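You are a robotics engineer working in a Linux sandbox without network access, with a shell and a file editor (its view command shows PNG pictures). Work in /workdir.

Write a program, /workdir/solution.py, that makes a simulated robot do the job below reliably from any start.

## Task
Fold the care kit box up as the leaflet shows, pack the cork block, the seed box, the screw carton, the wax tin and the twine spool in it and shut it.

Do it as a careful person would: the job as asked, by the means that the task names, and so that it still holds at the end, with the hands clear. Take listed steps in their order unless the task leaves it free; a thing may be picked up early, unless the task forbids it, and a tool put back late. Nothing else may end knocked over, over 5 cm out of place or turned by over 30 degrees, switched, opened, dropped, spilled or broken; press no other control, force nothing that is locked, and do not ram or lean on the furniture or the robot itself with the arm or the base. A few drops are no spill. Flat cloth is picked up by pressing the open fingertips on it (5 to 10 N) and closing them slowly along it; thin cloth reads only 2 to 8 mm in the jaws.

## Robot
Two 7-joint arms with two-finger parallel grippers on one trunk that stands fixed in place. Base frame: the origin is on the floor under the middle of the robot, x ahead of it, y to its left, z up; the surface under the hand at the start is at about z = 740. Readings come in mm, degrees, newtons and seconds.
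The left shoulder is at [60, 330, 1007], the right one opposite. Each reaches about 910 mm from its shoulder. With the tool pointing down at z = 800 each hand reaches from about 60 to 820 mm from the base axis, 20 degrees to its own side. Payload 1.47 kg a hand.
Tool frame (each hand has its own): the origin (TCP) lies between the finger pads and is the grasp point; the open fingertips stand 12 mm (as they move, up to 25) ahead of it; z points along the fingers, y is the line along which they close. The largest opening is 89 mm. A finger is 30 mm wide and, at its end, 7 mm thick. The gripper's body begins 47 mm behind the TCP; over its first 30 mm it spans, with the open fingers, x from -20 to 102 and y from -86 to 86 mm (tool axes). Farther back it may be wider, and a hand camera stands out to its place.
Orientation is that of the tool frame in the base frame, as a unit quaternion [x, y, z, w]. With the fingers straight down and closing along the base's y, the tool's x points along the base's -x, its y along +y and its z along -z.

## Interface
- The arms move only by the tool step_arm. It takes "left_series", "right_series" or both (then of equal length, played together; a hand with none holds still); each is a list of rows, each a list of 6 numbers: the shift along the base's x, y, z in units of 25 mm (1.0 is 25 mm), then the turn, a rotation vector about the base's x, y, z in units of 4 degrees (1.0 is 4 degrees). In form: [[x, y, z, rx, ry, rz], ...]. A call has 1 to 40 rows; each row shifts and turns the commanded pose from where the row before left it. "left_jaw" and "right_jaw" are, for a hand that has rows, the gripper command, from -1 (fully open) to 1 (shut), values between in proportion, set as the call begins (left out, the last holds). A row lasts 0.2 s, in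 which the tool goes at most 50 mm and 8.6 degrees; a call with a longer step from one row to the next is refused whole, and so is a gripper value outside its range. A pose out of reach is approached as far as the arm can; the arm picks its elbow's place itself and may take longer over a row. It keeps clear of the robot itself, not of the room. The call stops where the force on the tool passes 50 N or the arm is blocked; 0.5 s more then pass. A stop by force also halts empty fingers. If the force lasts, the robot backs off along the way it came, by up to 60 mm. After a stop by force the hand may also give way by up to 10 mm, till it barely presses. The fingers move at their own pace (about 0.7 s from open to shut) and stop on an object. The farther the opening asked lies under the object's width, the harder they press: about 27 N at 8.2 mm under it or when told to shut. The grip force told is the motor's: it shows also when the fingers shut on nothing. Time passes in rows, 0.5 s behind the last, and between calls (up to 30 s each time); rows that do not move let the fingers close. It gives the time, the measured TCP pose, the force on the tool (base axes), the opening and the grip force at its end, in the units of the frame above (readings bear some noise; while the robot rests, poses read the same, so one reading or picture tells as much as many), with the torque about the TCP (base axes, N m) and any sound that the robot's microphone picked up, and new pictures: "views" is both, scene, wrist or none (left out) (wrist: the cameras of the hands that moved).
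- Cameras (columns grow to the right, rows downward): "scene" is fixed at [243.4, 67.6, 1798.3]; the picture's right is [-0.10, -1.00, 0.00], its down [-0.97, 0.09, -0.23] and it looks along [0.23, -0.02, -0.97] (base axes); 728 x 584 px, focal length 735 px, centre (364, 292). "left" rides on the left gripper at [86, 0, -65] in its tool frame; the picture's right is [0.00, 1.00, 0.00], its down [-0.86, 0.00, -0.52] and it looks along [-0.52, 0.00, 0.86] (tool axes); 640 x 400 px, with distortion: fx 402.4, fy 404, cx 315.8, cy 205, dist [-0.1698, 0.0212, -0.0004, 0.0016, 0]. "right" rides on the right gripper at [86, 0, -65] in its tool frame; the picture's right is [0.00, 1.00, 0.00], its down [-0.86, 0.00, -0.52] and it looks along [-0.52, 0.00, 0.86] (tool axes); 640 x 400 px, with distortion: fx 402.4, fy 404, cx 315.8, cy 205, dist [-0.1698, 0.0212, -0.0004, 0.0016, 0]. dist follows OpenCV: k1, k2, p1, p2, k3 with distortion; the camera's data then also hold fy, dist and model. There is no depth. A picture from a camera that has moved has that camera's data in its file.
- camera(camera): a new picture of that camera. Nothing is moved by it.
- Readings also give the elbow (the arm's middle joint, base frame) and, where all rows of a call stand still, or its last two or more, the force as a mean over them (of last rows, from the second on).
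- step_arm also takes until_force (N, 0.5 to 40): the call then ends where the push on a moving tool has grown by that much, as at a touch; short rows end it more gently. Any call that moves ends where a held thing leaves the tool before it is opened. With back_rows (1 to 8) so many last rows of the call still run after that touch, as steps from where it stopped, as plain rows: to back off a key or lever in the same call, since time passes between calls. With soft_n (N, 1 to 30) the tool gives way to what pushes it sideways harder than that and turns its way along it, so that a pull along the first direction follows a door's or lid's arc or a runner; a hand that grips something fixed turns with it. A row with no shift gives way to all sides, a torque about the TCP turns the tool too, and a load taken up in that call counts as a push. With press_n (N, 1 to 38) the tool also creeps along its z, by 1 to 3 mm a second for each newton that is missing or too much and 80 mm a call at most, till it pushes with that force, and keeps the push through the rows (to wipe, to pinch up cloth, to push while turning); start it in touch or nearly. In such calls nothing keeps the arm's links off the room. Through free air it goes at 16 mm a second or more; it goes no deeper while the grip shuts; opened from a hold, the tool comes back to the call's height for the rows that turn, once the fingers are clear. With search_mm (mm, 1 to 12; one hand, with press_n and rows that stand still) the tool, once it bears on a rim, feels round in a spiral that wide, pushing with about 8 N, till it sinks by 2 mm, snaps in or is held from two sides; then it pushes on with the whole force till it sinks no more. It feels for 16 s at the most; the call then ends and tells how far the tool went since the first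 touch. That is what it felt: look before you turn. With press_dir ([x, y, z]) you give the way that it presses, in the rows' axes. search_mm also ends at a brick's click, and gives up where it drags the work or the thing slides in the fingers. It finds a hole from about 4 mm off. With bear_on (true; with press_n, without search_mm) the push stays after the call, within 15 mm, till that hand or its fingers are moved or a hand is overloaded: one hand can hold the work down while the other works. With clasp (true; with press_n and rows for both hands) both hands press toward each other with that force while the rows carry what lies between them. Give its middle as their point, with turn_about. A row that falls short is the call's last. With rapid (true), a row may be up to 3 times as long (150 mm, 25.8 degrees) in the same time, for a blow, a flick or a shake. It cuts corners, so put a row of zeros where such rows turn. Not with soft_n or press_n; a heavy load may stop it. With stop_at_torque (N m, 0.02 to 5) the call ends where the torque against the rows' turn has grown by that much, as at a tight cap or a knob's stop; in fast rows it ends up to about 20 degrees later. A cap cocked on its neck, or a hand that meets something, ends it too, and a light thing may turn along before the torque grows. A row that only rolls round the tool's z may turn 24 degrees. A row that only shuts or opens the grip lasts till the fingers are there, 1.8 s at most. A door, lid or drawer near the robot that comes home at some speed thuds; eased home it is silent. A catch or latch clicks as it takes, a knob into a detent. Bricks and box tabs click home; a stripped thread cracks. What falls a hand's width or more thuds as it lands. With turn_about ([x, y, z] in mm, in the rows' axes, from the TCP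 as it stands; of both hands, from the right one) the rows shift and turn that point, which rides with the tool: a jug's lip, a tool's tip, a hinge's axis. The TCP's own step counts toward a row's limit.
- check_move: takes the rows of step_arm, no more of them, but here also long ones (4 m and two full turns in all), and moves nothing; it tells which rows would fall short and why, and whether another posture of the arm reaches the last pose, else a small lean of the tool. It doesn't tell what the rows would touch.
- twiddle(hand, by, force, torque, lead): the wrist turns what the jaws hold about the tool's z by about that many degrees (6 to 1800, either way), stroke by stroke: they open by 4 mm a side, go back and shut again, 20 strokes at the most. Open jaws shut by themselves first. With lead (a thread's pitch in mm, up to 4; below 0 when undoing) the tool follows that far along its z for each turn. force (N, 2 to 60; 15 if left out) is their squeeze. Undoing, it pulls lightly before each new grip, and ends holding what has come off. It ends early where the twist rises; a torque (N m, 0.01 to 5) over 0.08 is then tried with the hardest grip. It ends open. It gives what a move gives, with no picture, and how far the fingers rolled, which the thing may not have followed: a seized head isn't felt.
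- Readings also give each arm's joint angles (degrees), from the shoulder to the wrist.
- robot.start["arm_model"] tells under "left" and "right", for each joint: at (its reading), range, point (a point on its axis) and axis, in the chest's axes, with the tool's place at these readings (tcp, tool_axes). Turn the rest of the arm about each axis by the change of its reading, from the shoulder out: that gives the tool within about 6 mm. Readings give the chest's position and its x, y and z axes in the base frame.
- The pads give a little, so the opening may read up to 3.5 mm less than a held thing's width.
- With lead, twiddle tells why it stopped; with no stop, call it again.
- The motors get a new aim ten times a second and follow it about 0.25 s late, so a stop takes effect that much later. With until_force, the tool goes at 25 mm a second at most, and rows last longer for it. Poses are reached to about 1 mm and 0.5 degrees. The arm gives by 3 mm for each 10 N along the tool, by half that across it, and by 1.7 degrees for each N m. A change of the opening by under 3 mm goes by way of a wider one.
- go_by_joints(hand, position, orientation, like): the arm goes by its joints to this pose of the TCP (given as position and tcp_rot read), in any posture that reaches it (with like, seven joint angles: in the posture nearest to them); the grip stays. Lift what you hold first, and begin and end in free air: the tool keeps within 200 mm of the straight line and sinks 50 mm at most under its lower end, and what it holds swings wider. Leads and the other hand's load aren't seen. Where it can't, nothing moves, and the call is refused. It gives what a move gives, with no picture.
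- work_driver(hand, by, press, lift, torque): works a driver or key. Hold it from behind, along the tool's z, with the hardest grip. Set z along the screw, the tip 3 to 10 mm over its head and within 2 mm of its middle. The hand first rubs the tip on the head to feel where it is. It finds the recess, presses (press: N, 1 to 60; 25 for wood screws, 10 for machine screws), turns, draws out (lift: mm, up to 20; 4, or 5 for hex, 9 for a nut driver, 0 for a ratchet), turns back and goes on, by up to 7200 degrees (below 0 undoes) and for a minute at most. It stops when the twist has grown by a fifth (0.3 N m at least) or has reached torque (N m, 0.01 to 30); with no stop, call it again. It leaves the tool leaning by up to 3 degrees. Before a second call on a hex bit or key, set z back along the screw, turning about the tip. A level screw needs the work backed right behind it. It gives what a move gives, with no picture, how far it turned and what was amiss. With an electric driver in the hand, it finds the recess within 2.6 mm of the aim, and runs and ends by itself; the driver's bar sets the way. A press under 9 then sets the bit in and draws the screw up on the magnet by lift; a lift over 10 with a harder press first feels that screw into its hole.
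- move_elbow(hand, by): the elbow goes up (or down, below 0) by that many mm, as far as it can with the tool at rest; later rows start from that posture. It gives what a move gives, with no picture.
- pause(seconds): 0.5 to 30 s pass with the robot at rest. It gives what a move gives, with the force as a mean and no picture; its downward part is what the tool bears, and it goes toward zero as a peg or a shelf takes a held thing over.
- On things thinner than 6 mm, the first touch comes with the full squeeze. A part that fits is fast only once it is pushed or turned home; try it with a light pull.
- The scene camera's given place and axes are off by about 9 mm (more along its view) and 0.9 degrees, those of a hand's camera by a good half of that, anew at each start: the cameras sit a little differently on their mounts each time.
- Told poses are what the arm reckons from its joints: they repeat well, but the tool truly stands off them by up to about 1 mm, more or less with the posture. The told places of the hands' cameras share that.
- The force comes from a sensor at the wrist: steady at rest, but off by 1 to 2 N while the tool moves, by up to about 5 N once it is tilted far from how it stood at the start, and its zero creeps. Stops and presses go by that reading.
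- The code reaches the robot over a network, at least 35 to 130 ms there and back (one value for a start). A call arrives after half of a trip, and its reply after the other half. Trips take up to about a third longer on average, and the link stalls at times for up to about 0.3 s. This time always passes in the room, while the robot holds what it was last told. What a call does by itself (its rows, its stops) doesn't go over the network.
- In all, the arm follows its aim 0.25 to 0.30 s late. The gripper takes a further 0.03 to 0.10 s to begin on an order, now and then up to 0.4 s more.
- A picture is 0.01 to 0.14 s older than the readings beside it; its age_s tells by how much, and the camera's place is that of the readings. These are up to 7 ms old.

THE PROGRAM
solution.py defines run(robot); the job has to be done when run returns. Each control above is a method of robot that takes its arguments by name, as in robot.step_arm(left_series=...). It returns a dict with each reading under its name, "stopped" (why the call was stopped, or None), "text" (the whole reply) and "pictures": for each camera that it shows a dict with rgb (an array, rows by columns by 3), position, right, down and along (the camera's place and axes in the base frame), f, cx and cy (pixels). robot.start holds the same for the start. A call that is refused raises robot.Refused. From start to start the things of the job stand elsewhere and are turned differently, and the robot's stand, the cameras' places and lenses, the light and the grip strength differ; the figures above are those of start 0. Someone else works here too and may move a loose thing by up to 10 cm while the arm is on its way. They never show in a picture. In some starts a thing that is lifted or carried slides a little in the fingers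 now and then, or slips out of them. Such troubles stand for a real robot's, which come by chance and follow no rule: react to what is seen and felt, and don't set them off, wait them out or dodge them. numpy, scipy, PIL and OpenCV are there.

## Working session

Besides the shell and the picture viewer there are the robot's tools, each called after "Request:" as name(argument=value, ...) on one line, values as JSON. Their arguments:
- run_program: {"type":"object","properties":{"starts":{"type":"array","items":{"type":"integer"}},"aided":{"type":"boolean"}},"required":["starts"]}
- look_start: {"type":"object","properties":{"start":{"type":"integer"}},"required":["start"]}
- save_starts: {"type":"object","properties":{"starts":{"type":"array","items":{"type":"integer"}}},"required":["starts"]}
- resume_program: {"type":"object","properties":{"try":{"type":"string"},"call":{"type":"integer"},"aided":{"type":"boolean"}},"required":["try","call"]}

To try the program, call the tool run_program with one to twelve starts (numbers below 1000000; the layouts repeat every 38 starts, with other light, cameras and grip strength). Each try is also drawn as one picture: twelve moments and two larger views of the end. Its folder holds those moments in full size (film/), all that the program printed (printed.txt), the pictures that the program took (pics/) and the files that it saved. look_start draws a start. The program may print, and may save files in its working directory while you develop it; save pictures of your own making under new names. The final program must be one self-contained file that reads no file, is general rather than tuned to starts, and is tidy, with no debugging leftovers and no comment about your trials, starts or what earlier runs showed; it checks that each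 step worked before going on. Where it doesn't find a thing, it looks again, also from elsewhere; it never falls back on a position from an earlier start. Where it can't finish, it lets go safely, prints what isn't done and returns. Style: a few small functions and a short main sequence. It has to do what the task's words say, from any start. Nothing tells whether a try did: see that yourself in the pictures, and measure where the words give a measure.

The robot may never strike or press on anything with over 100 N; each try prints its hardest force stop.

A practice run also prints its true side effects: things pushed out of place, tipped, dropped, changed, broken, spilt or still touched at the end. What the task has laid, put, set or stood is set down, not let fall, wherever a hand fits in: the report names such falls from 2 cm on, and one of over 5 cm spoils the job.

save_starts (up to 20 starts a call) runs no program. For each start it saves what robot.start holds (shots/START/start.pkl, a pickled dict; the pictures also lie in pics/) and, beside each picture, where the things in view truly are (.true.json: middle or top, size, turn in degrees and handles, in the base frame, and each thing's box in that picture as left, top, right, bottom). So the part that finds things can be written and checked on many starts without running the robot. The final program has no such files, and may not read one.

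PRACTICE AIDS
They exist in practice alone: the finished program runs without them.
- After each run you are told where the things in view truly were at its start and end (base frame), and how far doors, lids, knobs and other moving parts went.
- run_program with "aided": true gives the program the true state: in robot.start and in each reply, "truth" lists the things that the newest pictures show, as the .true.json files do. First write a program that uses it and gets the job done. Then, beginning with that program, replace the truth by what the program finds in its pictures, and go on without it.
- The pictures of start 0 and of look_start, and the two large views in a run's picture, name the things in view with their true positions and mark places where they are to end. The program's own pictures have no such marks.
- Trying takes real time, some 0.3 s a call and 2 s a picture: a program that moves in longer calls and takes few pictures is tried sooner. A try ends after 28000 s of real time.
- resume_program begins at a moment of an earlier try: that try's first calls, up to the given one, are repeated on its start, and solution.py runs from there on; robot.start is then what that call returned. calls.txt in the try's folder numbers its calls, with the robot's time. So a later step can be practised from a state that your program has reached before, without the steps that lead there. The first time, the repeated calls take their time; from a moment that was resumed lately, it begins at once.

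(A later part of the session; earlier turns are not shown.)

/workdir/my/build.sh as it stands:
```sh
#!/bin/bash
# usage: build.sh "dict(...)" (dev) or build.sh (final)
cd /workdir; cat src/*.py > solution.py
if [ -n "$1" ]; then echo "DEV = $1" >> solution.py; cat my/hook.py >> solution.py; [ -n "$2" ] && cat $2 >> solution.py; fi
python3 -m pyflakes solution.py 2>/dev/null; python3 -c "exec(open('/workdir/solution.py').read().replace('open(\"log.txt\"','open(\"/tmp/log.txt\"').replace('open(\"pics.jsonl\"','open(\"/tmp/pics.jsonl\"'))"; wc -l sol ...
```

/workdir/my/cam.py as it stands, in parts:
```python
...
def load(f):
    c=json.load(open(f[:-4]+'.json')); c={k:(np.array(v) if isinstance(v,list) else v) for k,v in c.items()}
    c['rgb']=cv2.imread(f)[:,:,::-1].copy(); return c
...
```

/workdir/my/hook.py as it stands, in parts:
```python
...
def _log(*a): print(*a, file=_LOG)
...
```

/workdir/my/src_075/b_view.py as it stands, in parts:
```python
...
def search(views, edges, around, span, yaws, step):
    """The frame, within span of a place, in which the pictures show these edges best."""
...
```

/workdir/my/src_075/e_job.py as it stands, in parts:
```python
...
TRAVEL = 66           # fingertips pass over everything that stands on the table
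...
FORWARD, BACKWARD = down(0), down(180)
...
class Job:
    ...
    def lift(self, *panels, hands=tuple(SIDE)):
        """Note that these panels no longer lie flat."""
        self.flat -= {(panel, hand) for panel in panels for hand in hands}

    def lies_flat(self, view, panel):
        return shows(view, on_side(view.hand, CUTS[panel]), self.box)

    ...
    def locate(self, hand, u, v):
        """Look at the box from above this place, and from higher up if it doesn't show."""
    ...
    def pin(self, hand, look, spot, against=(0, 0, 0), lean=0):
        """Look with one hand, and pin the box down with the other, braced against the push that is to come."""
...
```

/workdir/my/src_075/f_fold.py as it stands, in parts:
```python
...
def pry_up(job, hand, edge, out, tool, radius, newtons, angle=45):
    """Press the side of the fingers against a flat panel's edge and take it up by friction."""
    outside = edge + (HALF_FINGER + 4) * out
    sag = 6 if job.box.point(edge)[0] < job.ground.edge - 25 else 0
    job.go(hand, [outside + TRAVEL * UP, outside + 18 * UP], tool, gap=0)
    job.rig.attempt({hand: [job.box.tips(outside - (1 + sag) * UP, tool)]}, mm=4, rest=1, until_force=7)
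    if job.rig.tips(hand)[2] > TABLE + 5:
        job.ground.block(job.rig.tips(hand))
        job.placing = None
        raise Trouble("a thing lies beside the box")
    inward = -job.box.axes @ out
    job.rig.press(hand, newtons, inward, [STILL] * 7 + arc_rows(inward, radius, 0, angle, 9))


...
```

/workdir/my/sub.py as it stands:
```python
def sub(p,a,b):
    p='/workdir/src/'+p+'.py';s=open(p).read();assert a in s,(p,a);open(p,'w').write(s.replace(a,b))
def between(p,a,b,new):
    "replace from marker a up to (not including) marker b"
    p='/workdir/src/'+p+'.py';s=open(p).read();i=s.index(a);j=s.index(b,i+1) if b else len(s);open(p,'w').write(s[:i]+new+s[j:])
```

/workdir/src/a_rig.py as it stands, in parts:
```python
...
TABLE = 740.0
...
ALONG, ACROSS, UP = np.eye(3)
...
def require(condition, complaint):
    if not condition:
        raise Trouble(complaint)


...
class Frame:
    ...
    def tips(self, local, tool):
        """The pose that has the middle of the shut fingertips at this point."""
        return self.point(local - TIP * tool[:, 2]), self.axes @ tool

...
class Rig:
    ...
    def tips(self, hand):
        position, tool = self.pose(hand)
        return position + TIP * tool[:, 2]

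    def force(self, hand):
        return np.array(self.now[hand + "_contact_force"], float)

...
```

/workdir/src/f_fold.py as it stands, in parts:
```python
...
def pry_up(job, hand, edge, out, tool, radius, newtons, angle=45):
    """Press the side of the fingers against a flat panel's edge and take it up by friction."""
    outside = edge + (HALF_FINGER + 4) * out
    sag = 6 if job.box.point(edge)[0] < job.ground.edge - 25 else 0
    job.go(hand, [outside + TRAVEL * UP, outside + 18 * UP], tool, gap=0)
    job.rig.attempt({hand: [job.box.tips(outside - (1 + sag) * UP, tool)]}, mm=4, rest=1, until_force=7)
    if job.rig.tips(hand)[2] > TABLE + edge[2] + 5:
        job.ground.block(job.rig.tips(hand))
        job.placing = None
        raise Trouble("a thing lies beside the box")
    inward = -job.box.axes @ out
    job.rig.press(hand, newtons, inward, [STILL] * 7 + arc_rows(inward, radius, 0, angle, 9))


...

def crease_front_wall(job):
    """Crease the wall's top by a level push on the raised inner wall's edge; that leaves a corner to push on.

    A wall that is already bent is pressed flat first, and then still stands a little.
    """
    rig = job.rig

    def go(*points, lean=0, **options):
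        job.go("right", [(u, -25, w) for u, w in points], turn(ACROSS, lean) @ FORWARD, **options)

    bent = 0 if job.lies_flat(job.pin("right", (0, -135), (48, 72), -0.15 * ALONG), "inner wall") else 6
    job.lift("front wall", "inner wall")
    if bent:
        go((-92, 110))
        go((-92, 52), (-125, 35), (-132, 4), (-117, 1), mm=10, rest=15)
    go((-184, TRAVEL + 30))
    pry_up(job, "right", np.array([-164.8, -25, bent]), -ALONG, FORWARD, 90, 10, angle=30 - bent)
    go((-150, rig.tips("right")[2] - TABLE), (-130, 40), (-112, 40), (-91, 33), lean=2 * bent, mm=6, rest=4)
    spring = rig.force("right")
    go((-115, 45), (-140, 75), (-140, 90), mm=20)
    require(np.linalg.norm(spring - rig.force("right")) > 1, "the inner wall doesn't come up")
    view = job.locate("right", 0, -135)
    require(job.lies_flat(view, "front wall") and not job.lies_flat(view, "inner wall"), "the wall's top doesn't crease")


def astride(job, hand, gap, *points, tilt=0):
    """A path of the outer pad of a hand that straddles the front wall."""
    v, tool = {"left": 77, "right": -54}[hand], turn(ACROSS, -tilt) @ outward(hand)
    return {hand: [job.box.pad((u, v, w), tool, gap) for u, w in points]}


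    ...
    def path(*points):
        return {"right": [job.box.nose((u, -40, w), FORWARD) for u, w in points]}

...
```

```bash
cd /workdir; cat > my/tab.py <<'E'
import glob,re,sys,collections,os
C=collections.defaultdict(list); N=0
for d in sorted(glob.glob('/workdir/runs/'+sys.argv[1])):
    f=d+'/log.txt'
    if not os.path.exists(f): continue
    N+=1; step=None; inj=False
    for l in open(f):
        m=re.match(r'==== step \d+ (.*) after call',l)
        if m: step=m.group(1); inj=False
        if 'DROPPED' in l: inj=True
        if l.startswith('TROUBLE') and not inj:
            msg=re.sub(r'cork block|seed box|screw carton|wax tin|twine spool|\d+','',l[8:].split("')")[0].split('")')[0])[:70]
            C[(step if 'packing' not in step else 'pack',msg)].append(os.path.basename(d).replace('_start',':'))
print(N)
for k,v in sorted(C.items()): print(k,dict(collections.Counter(v)))
E
python3 my/tab.py '0[67]*' | cut -c1-330
python3 - <<'E'
import glob,re,os
rows=[]
for d in sorted(glob.glob('/workdir/runs/0[67]*')):
    f=d+'/log.txt'
    if not os.path.exists(f): continue
    t=open(f).read()
    m=re.search(r'==== step \d+ locking the front.*?(?=TROUBLE|==== step|$)',t,re.S)
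    if not m: continue
    s=m.group(0); pic=re.search(r'PIC right box (\S+).*',s)
    fw=re.search(r' fw=(-?\d+)',pic.group(0)); wt=re.search(r' wt=(-?\d+)',pic.group(0))
    F=re.findall(r'raise_front_wall<lock_front_wall R \[([^\]]*)\] F\[([^\]]*)\]',s)
    F=[[float(x) for x in (a+' '+b).split()] for a,b in F]
    p2=re.search(r'roll_inner_wall PIC left.*',s)
    a=[re.search(r' %s=(-?\d+)'%k,p2.group(0)) if p2 else None for k in('fw','wt','iw')]
    if len(F)>=6: print(os.path.basename(d)[:3]+':'+d.split('start')[1],'x%s'%pic.group(1)[:3],'fw',fw and fw.group(1),'wt',wt and wt.group(1),'|',' '.join('%.0f/%.0f'%(r[3],r[5]) for r in F[1:6]),'u%.0f'%F[2][0],'|',*[x and x.group(1) for x in a])
E
```

```text
68
('creasing the front wall', "Trouble('stopped in row  (left hand): the arm was blocked; the command") {'075:62': 3}
('folding the flap', "Trouble('stopped in row  (right hand): the force on the tool passed it") {'067:55': 1}
('locking the front wall', 'Trouble("the inner wall doesn\'t roll in') {'077:11': 1, '077:62': 1}
('locking the front wall', 'Trouble("the right hand doesn\'t hold the box down') {'067:13': 1, '073:133': 1}
('locking the front wall', "Trouble('stopped in row  (left hand): the force on the tool passed its") {'077:11': 2}
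('locking the front wall', "Trouble('stopped in row  (right hand): the force on the tool passed it") {'073:125': 6}
('locking the front wall', "Trouble('stopped in row  (right hand): the held thing left the tool; t") {'077:62': 1}
('locking the front wall', "Trouble('the box has been moved") {'067:13': 1, '073:125': 2, '073:133': 1, '077:11': 1, '077:62': 2}
('pack', 'Trouble("the  can\'t be gripped where it lies') {'073:92': 1}
('pack', 'Trouble("the  doesn\'t show from close by') {'062:1': 5}
('pack', 'Trouble("the fingers don\'t get round the ') {'061:21': 2, '061:7': 1}
('pack', "Trouble('stopped in row  (left hand): the force on the tool passed its") {'073:92': 1}
('pack', "Trouble('the  has left the hand") {'061:13': 1, '061:22': 1, '061:7': 1, '062:1': 1, '062:14': 1}
('pack', "Trouble('the  is not in the hand") {'061:26': 1, '064:4': 1, '065:17': 1, '065:24': 1, '065:45': 1, '067:1': 1, '067:20': 2, '067:92': 3, '073:173': 1, '073:92': 1, '075:57': 1, '075:62': 1}
('pack', "Trouble('the  is not to be seen") {'067:92': 5, '075:51': 8}
('pack', "Trouble('the fingers have no room round the ") {'062:3': 1}
('shutting the lid', 'Trouble("the lid doesn\'t stay shut') {'062:9': 1}
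('shutting the lid', "Trouble('stopped in row  (right hand): the force on the tool passed it") {'062:1': 3, '064:16': 4, '073:133': 7}
('shutting the lid', "Trouble('the box has been moved") {'062:1': 3, '062:3': 1, '062:9': 1, '064:16': 2, '073:133': 1}
('shutting the lid', "Trouble('the front wall is not in the left hand") {'064:16': 2}
('squaring the right back ear', "Trouble('stopped in row  (left hand): the arm was blocked; the command") {'075:62': 4}
061:13 x482 fw 7 wt None | -2/2 -8/2 -8/5 -4/1 -3/1 u-66 | 85 72 2
061:20 x476 fw 3 wt None | -1/3 -9/3 -8/9 -4/2 -3/2 u-71 | 85 68 3
061:21 x472 fw 3 wt None | -1/2 -8/2 -9/8 -4/1 -3/1 u-69 | 84 70 2
061:22 x473 fw 6 wt None | -2/3 -8/2 -8/5 -4/1 -4/2 u-67 | 82 71 2
061:25 x477 fw 3 wt None | -1/2 -8/2 -8/7 -4/2 -2/2 u-69 | 86 68 2
061:26 x471 fw 3 wt None | -2/2 -8/2 -7/5 -3/1 -4/2 u-69 | 84 70 2
061:27 x482 fw 6 wt None | -2/3 -8/2 -8/4 -4/0 -2/0 u-67 | 85 72 2
061:7 x471 fw 2 wt None | -1/1 -9/3 -9/8 -4/4 -4/2 u-69 | 84 67 6
062:1 x475 fw 6 wt None | -2/2 -8/2 -8/6 -4/1 -4/2 u-68 | 84 70 2
062:10 x472 fw 7 wt None | -1/2 -7/2 -8/5 -4/1 -3/2 u-68 | 85 69 2
062:14 x477 fw 6 wt None | -1/3 -7/2 -7/5 -4/1 -3/2 u-67 | 83 69 4
062:2 x471 fw 3 wt None | -2/3 -7/2 -8/7 -4/4 -3/2 u-68 | 84 70 2
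062:3 x478 fw 6 wt None | -1/1 -7/1 -5/2 -4/1 -4/3 u-67 | 84 71 2
062:5 x468 fw 3 wt None | -1/1 -8/2 -8/6 -4/1 -4/2 u-68 | 82 69 5
062:6 x470 fw 3 wt None | -0/1 -8/3 -6/6 -3/3 -3/4 u-69 | 84 68 4
062:9 x480 fw 8 wt None | -1/2 -8/2 -6/2 -4/0 -4/3 u-67 | 86 70 2
064:11 x474 fw 6 wt None | -2/3 -8/1 -8/4 -4/1 -4/1 u-67 | 82 72 2
064:12 x467 fw 3 wt None | -1/2 -9/3 -8/10 -6/5 -3/3 u-70 | 86 66 4
064:15 x484 fw 6 wt None | -2/3 -8/2 -6/2 -4/1 -4/2 u-69 | 87 70 2
064:16 x466 fw 7 wt None | -1/1 -7/2 -6/3 -3/0 -3/1 u-68 | 84 71 2
064:18 x465 fw 3 wt None | -0/1 -8/2 -8/7 -6/3 -4/2 u-70 | 85 66 5
064:19 x480 fw 3 wt None | -1/2 -8/3 -8/7 -4/1 -4/1 u-67 | 84 72 2
064:4 x472 fw 3 wt None | -1/2 -7/2 -9/9 -4/2 -2/3 u-68 | 84 70 2
064:8 x479 fw 2 wt 68 | -0/1 -8/2 -8/8 -4/1 -3/1 u-70 | 85 71 2
065:0 x471 fw 7 wt None | -1/2 -9/3 -6/2 -4/-0 -3/2 u-66 | 83 71 2
065:17 x468 fw 3 wt None | -2/2 -8/2 -5/3 -4/1 -4/2 u-70 | 85 68 4
065:23 x470 fw 6 wt None | -1/2 -8/2 -9/9 -4/2 -3/1 u-70 | 86 68 2
065:24 x476 fw 1 wt None | -0/0 -8/2 -9/8 -3/1 -3/1 u-69 | 86 69 3
065:41 x478 fw 3 wt 68 | -1/2 -8/3 -5/2 -4/2 -3/3 u-68 | 83 70 2
065:45 x478 fw 6 wt None | -1/1 -8/3 -8/7 -5/3 -3/2 u-68 | 83 68 5
065:49 x473 fw 7 wt None | -1/1 -7/2 -7/5 -3/1 -4/2 u-67 | 83 71 2
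065:54 x468 fw 6 wt None | -1/3 -7/2 -9/9 -4/3 -4/4 u-68 | 84 70 2
067:1 x475 fw 6 wt None | -2/2 -8/2 -10/8 -5/2 -4/2 u-68 | 83 70 2
067:13 x480 fw 6 wt None | -2/2 -8/3 -8/4 -4/1 -4/1 u-66 | 82 73 2
067:20 x474 fw 3 wt None | -1/1 -9/3 -8/8 -4/4 -3/2 u-70 | 84 68 4
067:26 x472 fw 3 wt None | -1/1 -8/3 -8/8 -4/2 -4/1 u-69 | 84 69 2
067:27 x483 fw 6 wt None | -1/1 -8/1 -9/5 -4/0 -3/1 u-68 | 84 73 2
067:43 x465 fw 3 wt None | -1/1 -10/4 -9/8 -4/1 -5/3 u-69 | 85 67 4
067:55 x465 fw 3 wt None | -1/4 -9/4 -9/9 -4/4 -3/3 u-70 | 85 66 5
067:92 x469 fw 6 wt None | -1/2 -8/3 -9/8 -4/3 -4/2 u-68 | 84 70 2
073:133 x479 fw 3 wt None | -1/2 -7/2 -4/2 -4/1 -3/1 u-69 | 87 70 2
073:167 x484 fw 8 wt None | -1/1 -8/2 -8/6 -4/0 -3/0 u-66 | 85 71 2
073:173 x474 fw 6 wt None | -1/2 -8/2 -5/2 -4/2 -3/2 u-68 | 84 70 2
073:231 x471 fw 4 wt None | -1/1 -7/2 -8/9 -6/5 -4/2 u-69 | 86 68 2
073:79 x477 fw 6 wt None | -2/3 -8/2 -9/7 -5/3 -3/2 u-68 | 84 70 2
073:90 x476 fw 3 wt None | -2/3 -9/2 -6/3 -4/1 -4/3 u-69 | 82 69 6
073:92 x467 fw 6 wt None | -1/2 -8/3 -8/7 -4/2 -4/4 u-67 | 82 72 2
075:47 x494 fw 3 wt None | -2/3 -8/2 -6/3 -4/1 -3/3 u-70 | 84 67 5
075:51 x497 fw 6 wt None | -0/1 -8/3 -7/8 -3/1 -3/1 u-68 | 82 72 3
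075:57 x490 fw 3 wt None | -2/3 -8/2 -9/9 -4/1 -3/2 u-69 | 84 68 6
075:62 x491 fw 2 wt None | -0/2 -8/3 -8/7 -4/1 -3/2 u-68 | 83 69 5
075:65 x496 fw 6 wt None | -1/1 -8/2 -8/6 -4/0 -4/-0 u-68 | 82 69 6
075:87 x472 fw 6 wt None | -2/2 -9/2 -6/2 -4/1 -4/3 u-68 | 83 70 3
077:11 x479 fw None wt None | -2/2 -11/3 -16/19 -7/9 -2/4 u-77 | 82 9 70
077:46 x489 fw 9 wt 68 | -2/2 -9/2 -12/10 -13/14 -13/16 u-68 | -13 155 25
077:53 x495 fw 7 wt None | -0/0 -8/2 -8/6 -3/0 -3/1 u-66 | 83 64 13
077:62 x501 fw 3 wt None | -2/3 -10/4 -15/22 -10/13 -4/5 u-76 | 83 5 73
077:85 x499 fw 7 wt None | -1/1 -8/2 -6/3 -4/4 -4/5 u-67 | 84 52 23
```

```bash
cd /workdir; python3 - <<'E'
import sys; sys.path.insert(0,'my')
from sub import *
sub('f_fold','if job.rig.tips(hand)[2] > TABLE + edge[2] + 5:','if job.rig.tips(hand)[2] > TABLE + 5:')
between('f_fold','def crease_front_wall','def astride','''def push_inner_wall(job, v, way, back):
    """Push the inner wall along this way, and feel that it springs against the finger."""
    job.go("right", [(u, v, w) for u, w in way], FORWARD, mm=6, rest=4)
    spring = job.rig.force("right")
    job.go("right", [(u, v, w) for u, w in back], FORWARD, mm=20)
    require(np.linalg.norm(spring - job.rig.force("right")) > 1, "the inner wall doesn't come along")


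def crease_front_wall(job):
    """Crease the wall's top by a level push on the raised inner wall's edge; that leaves a corner to push on.

    A front wall that has come up as well is pushed against the ears, and its top is folded over them.
    """
    view = job.pin("right", (0, -135), (48, 72), -0.15 * ALONG)
    job.lift("front wall", "inner wall")
    job.go("right", [(-184, -25, TRAVEL + 30)], FORWARD)
    if job.lies_flat(view, "front wall"):
        pry_up(job, "right", np.array([-164.8, -25, 0]), -ALONG, FORWARD, 90, 10, angle=30)
        level = job.rig.tips("right")[2] - TABLE
        push_inner_wall(job, -25, [(-150, level), (-130, 40), (-112, 40), (-91, 33)], [(-115, 45), (-140, 75), (-140, 90)])
        view = job.locate("right", 0, -135)
        require(job.lies_flat(view, "front wall") and not job.lies_flat(view, "inner wall"), "the wall's top doesn't crease")
    else:
        up = [(-184, 17), (-163, 38), (-147, 56), (-120, 71), (-89, 77)]
        push_inner_wall(job, -45, up + [(-71, 74), (-58, 62), (-45, 48), (-38, 32)], [(-38, 110)])


''')
E
cat > my/x_crease.py <<'E'


# dev: the first creasing goes wrong
_DONE = set()
_pry = pry_up
def pry_up(job, hand, edge, out, tool, radius, newtons, angle=45):
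    kind = int(abs(job.rig.robot.start["right_position"][0]) * 10) % 3
    if radius != 90 or _DONE or kind != 1: return _pry(job, hand, edge, out, tool, radius, newtons, angle)
    _DONE.add(1); _log("DROPPED crease crease steep -> ")
    _pry(job, hand, edge, out, tool, radius, 12, 48)
E
my/build.sh "dict(tries=8)" my/x_crease.py; python3 - <<'E'
import pickle,glob
for d in sorted(glob.glob('/workdir/shots/*'),key=lambda d:int(d.split('/')[-1]))[64:]:
    s=pickle.load(open(d+'/start.pkl','rb')); print(d.split('/')[-1],int(abs(s['right_position'][0])*10)%3,end=' | ')
E
ls runs | grep -E '^0(6|7)' | sed 's/.*start//' | sort -n | uniq | tr '\n' ' '; echo; ls runs | grep -E '^0(6|7)' | sed 's/.*start//' | awk '{print $1%38}' | sort -n | uniq -c | awk '{printf "%s:%s ",$2,$1}'
```

```text
1646 solution.py
130 1 | 131 2 | 132 0 | 133 0 | 160 1 | 161 1 | 162 2 | 163 0 | 164 1 | 165 1 | 166 2 | 167 2 | 168 0 | 169 0 | 170 0 | 171 2 | 172 1 | 173 1 | 174 0 | 175 0 | 176 1 | 177 2 | 178 2 | 179 2 | 190 1 | 191 1 | 192 1 | 193 0 | 194 0 | 195 2 | 196 0 | 197 1 | 206 2 | 207 0 | 208 1 | 209 2 | 210 0 | 211 0 | 212 0 | 213 2 | 214 0 | 215 1 | 216 0 | 217 1 | 228 1 | 229 1 | 230 0 | 231 0 | 232 1 | 233 1 | 234 2 | 235 2 | 236 2 | 237 2 | 238 0 | 239 0 | 240 2 | 241 1 | 242 0 | 243 0 | 252 1 | 253 0 | 254 1 | 255 0 | 0 1 2 3 4 5 6 7 8 9 10 11 12 13 14 15 16 17 18 19 20 21 22 23 24 25 26 27 41 43 45 46 47 49 51 53 54 55 57 62 65 79 85 86 87 90 92 125 133 167 173 231 
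0:1 1:2 2:1 3:4 4:2 5:2 6:1 7:3 8:3 9:3 10:2 11:6 12:1 13:3 14:2 15:4 16:6 17:2 18:1 19:4 20:2 21:2 22:1 23:1 24:4 25:1 26:2 27:3 
```

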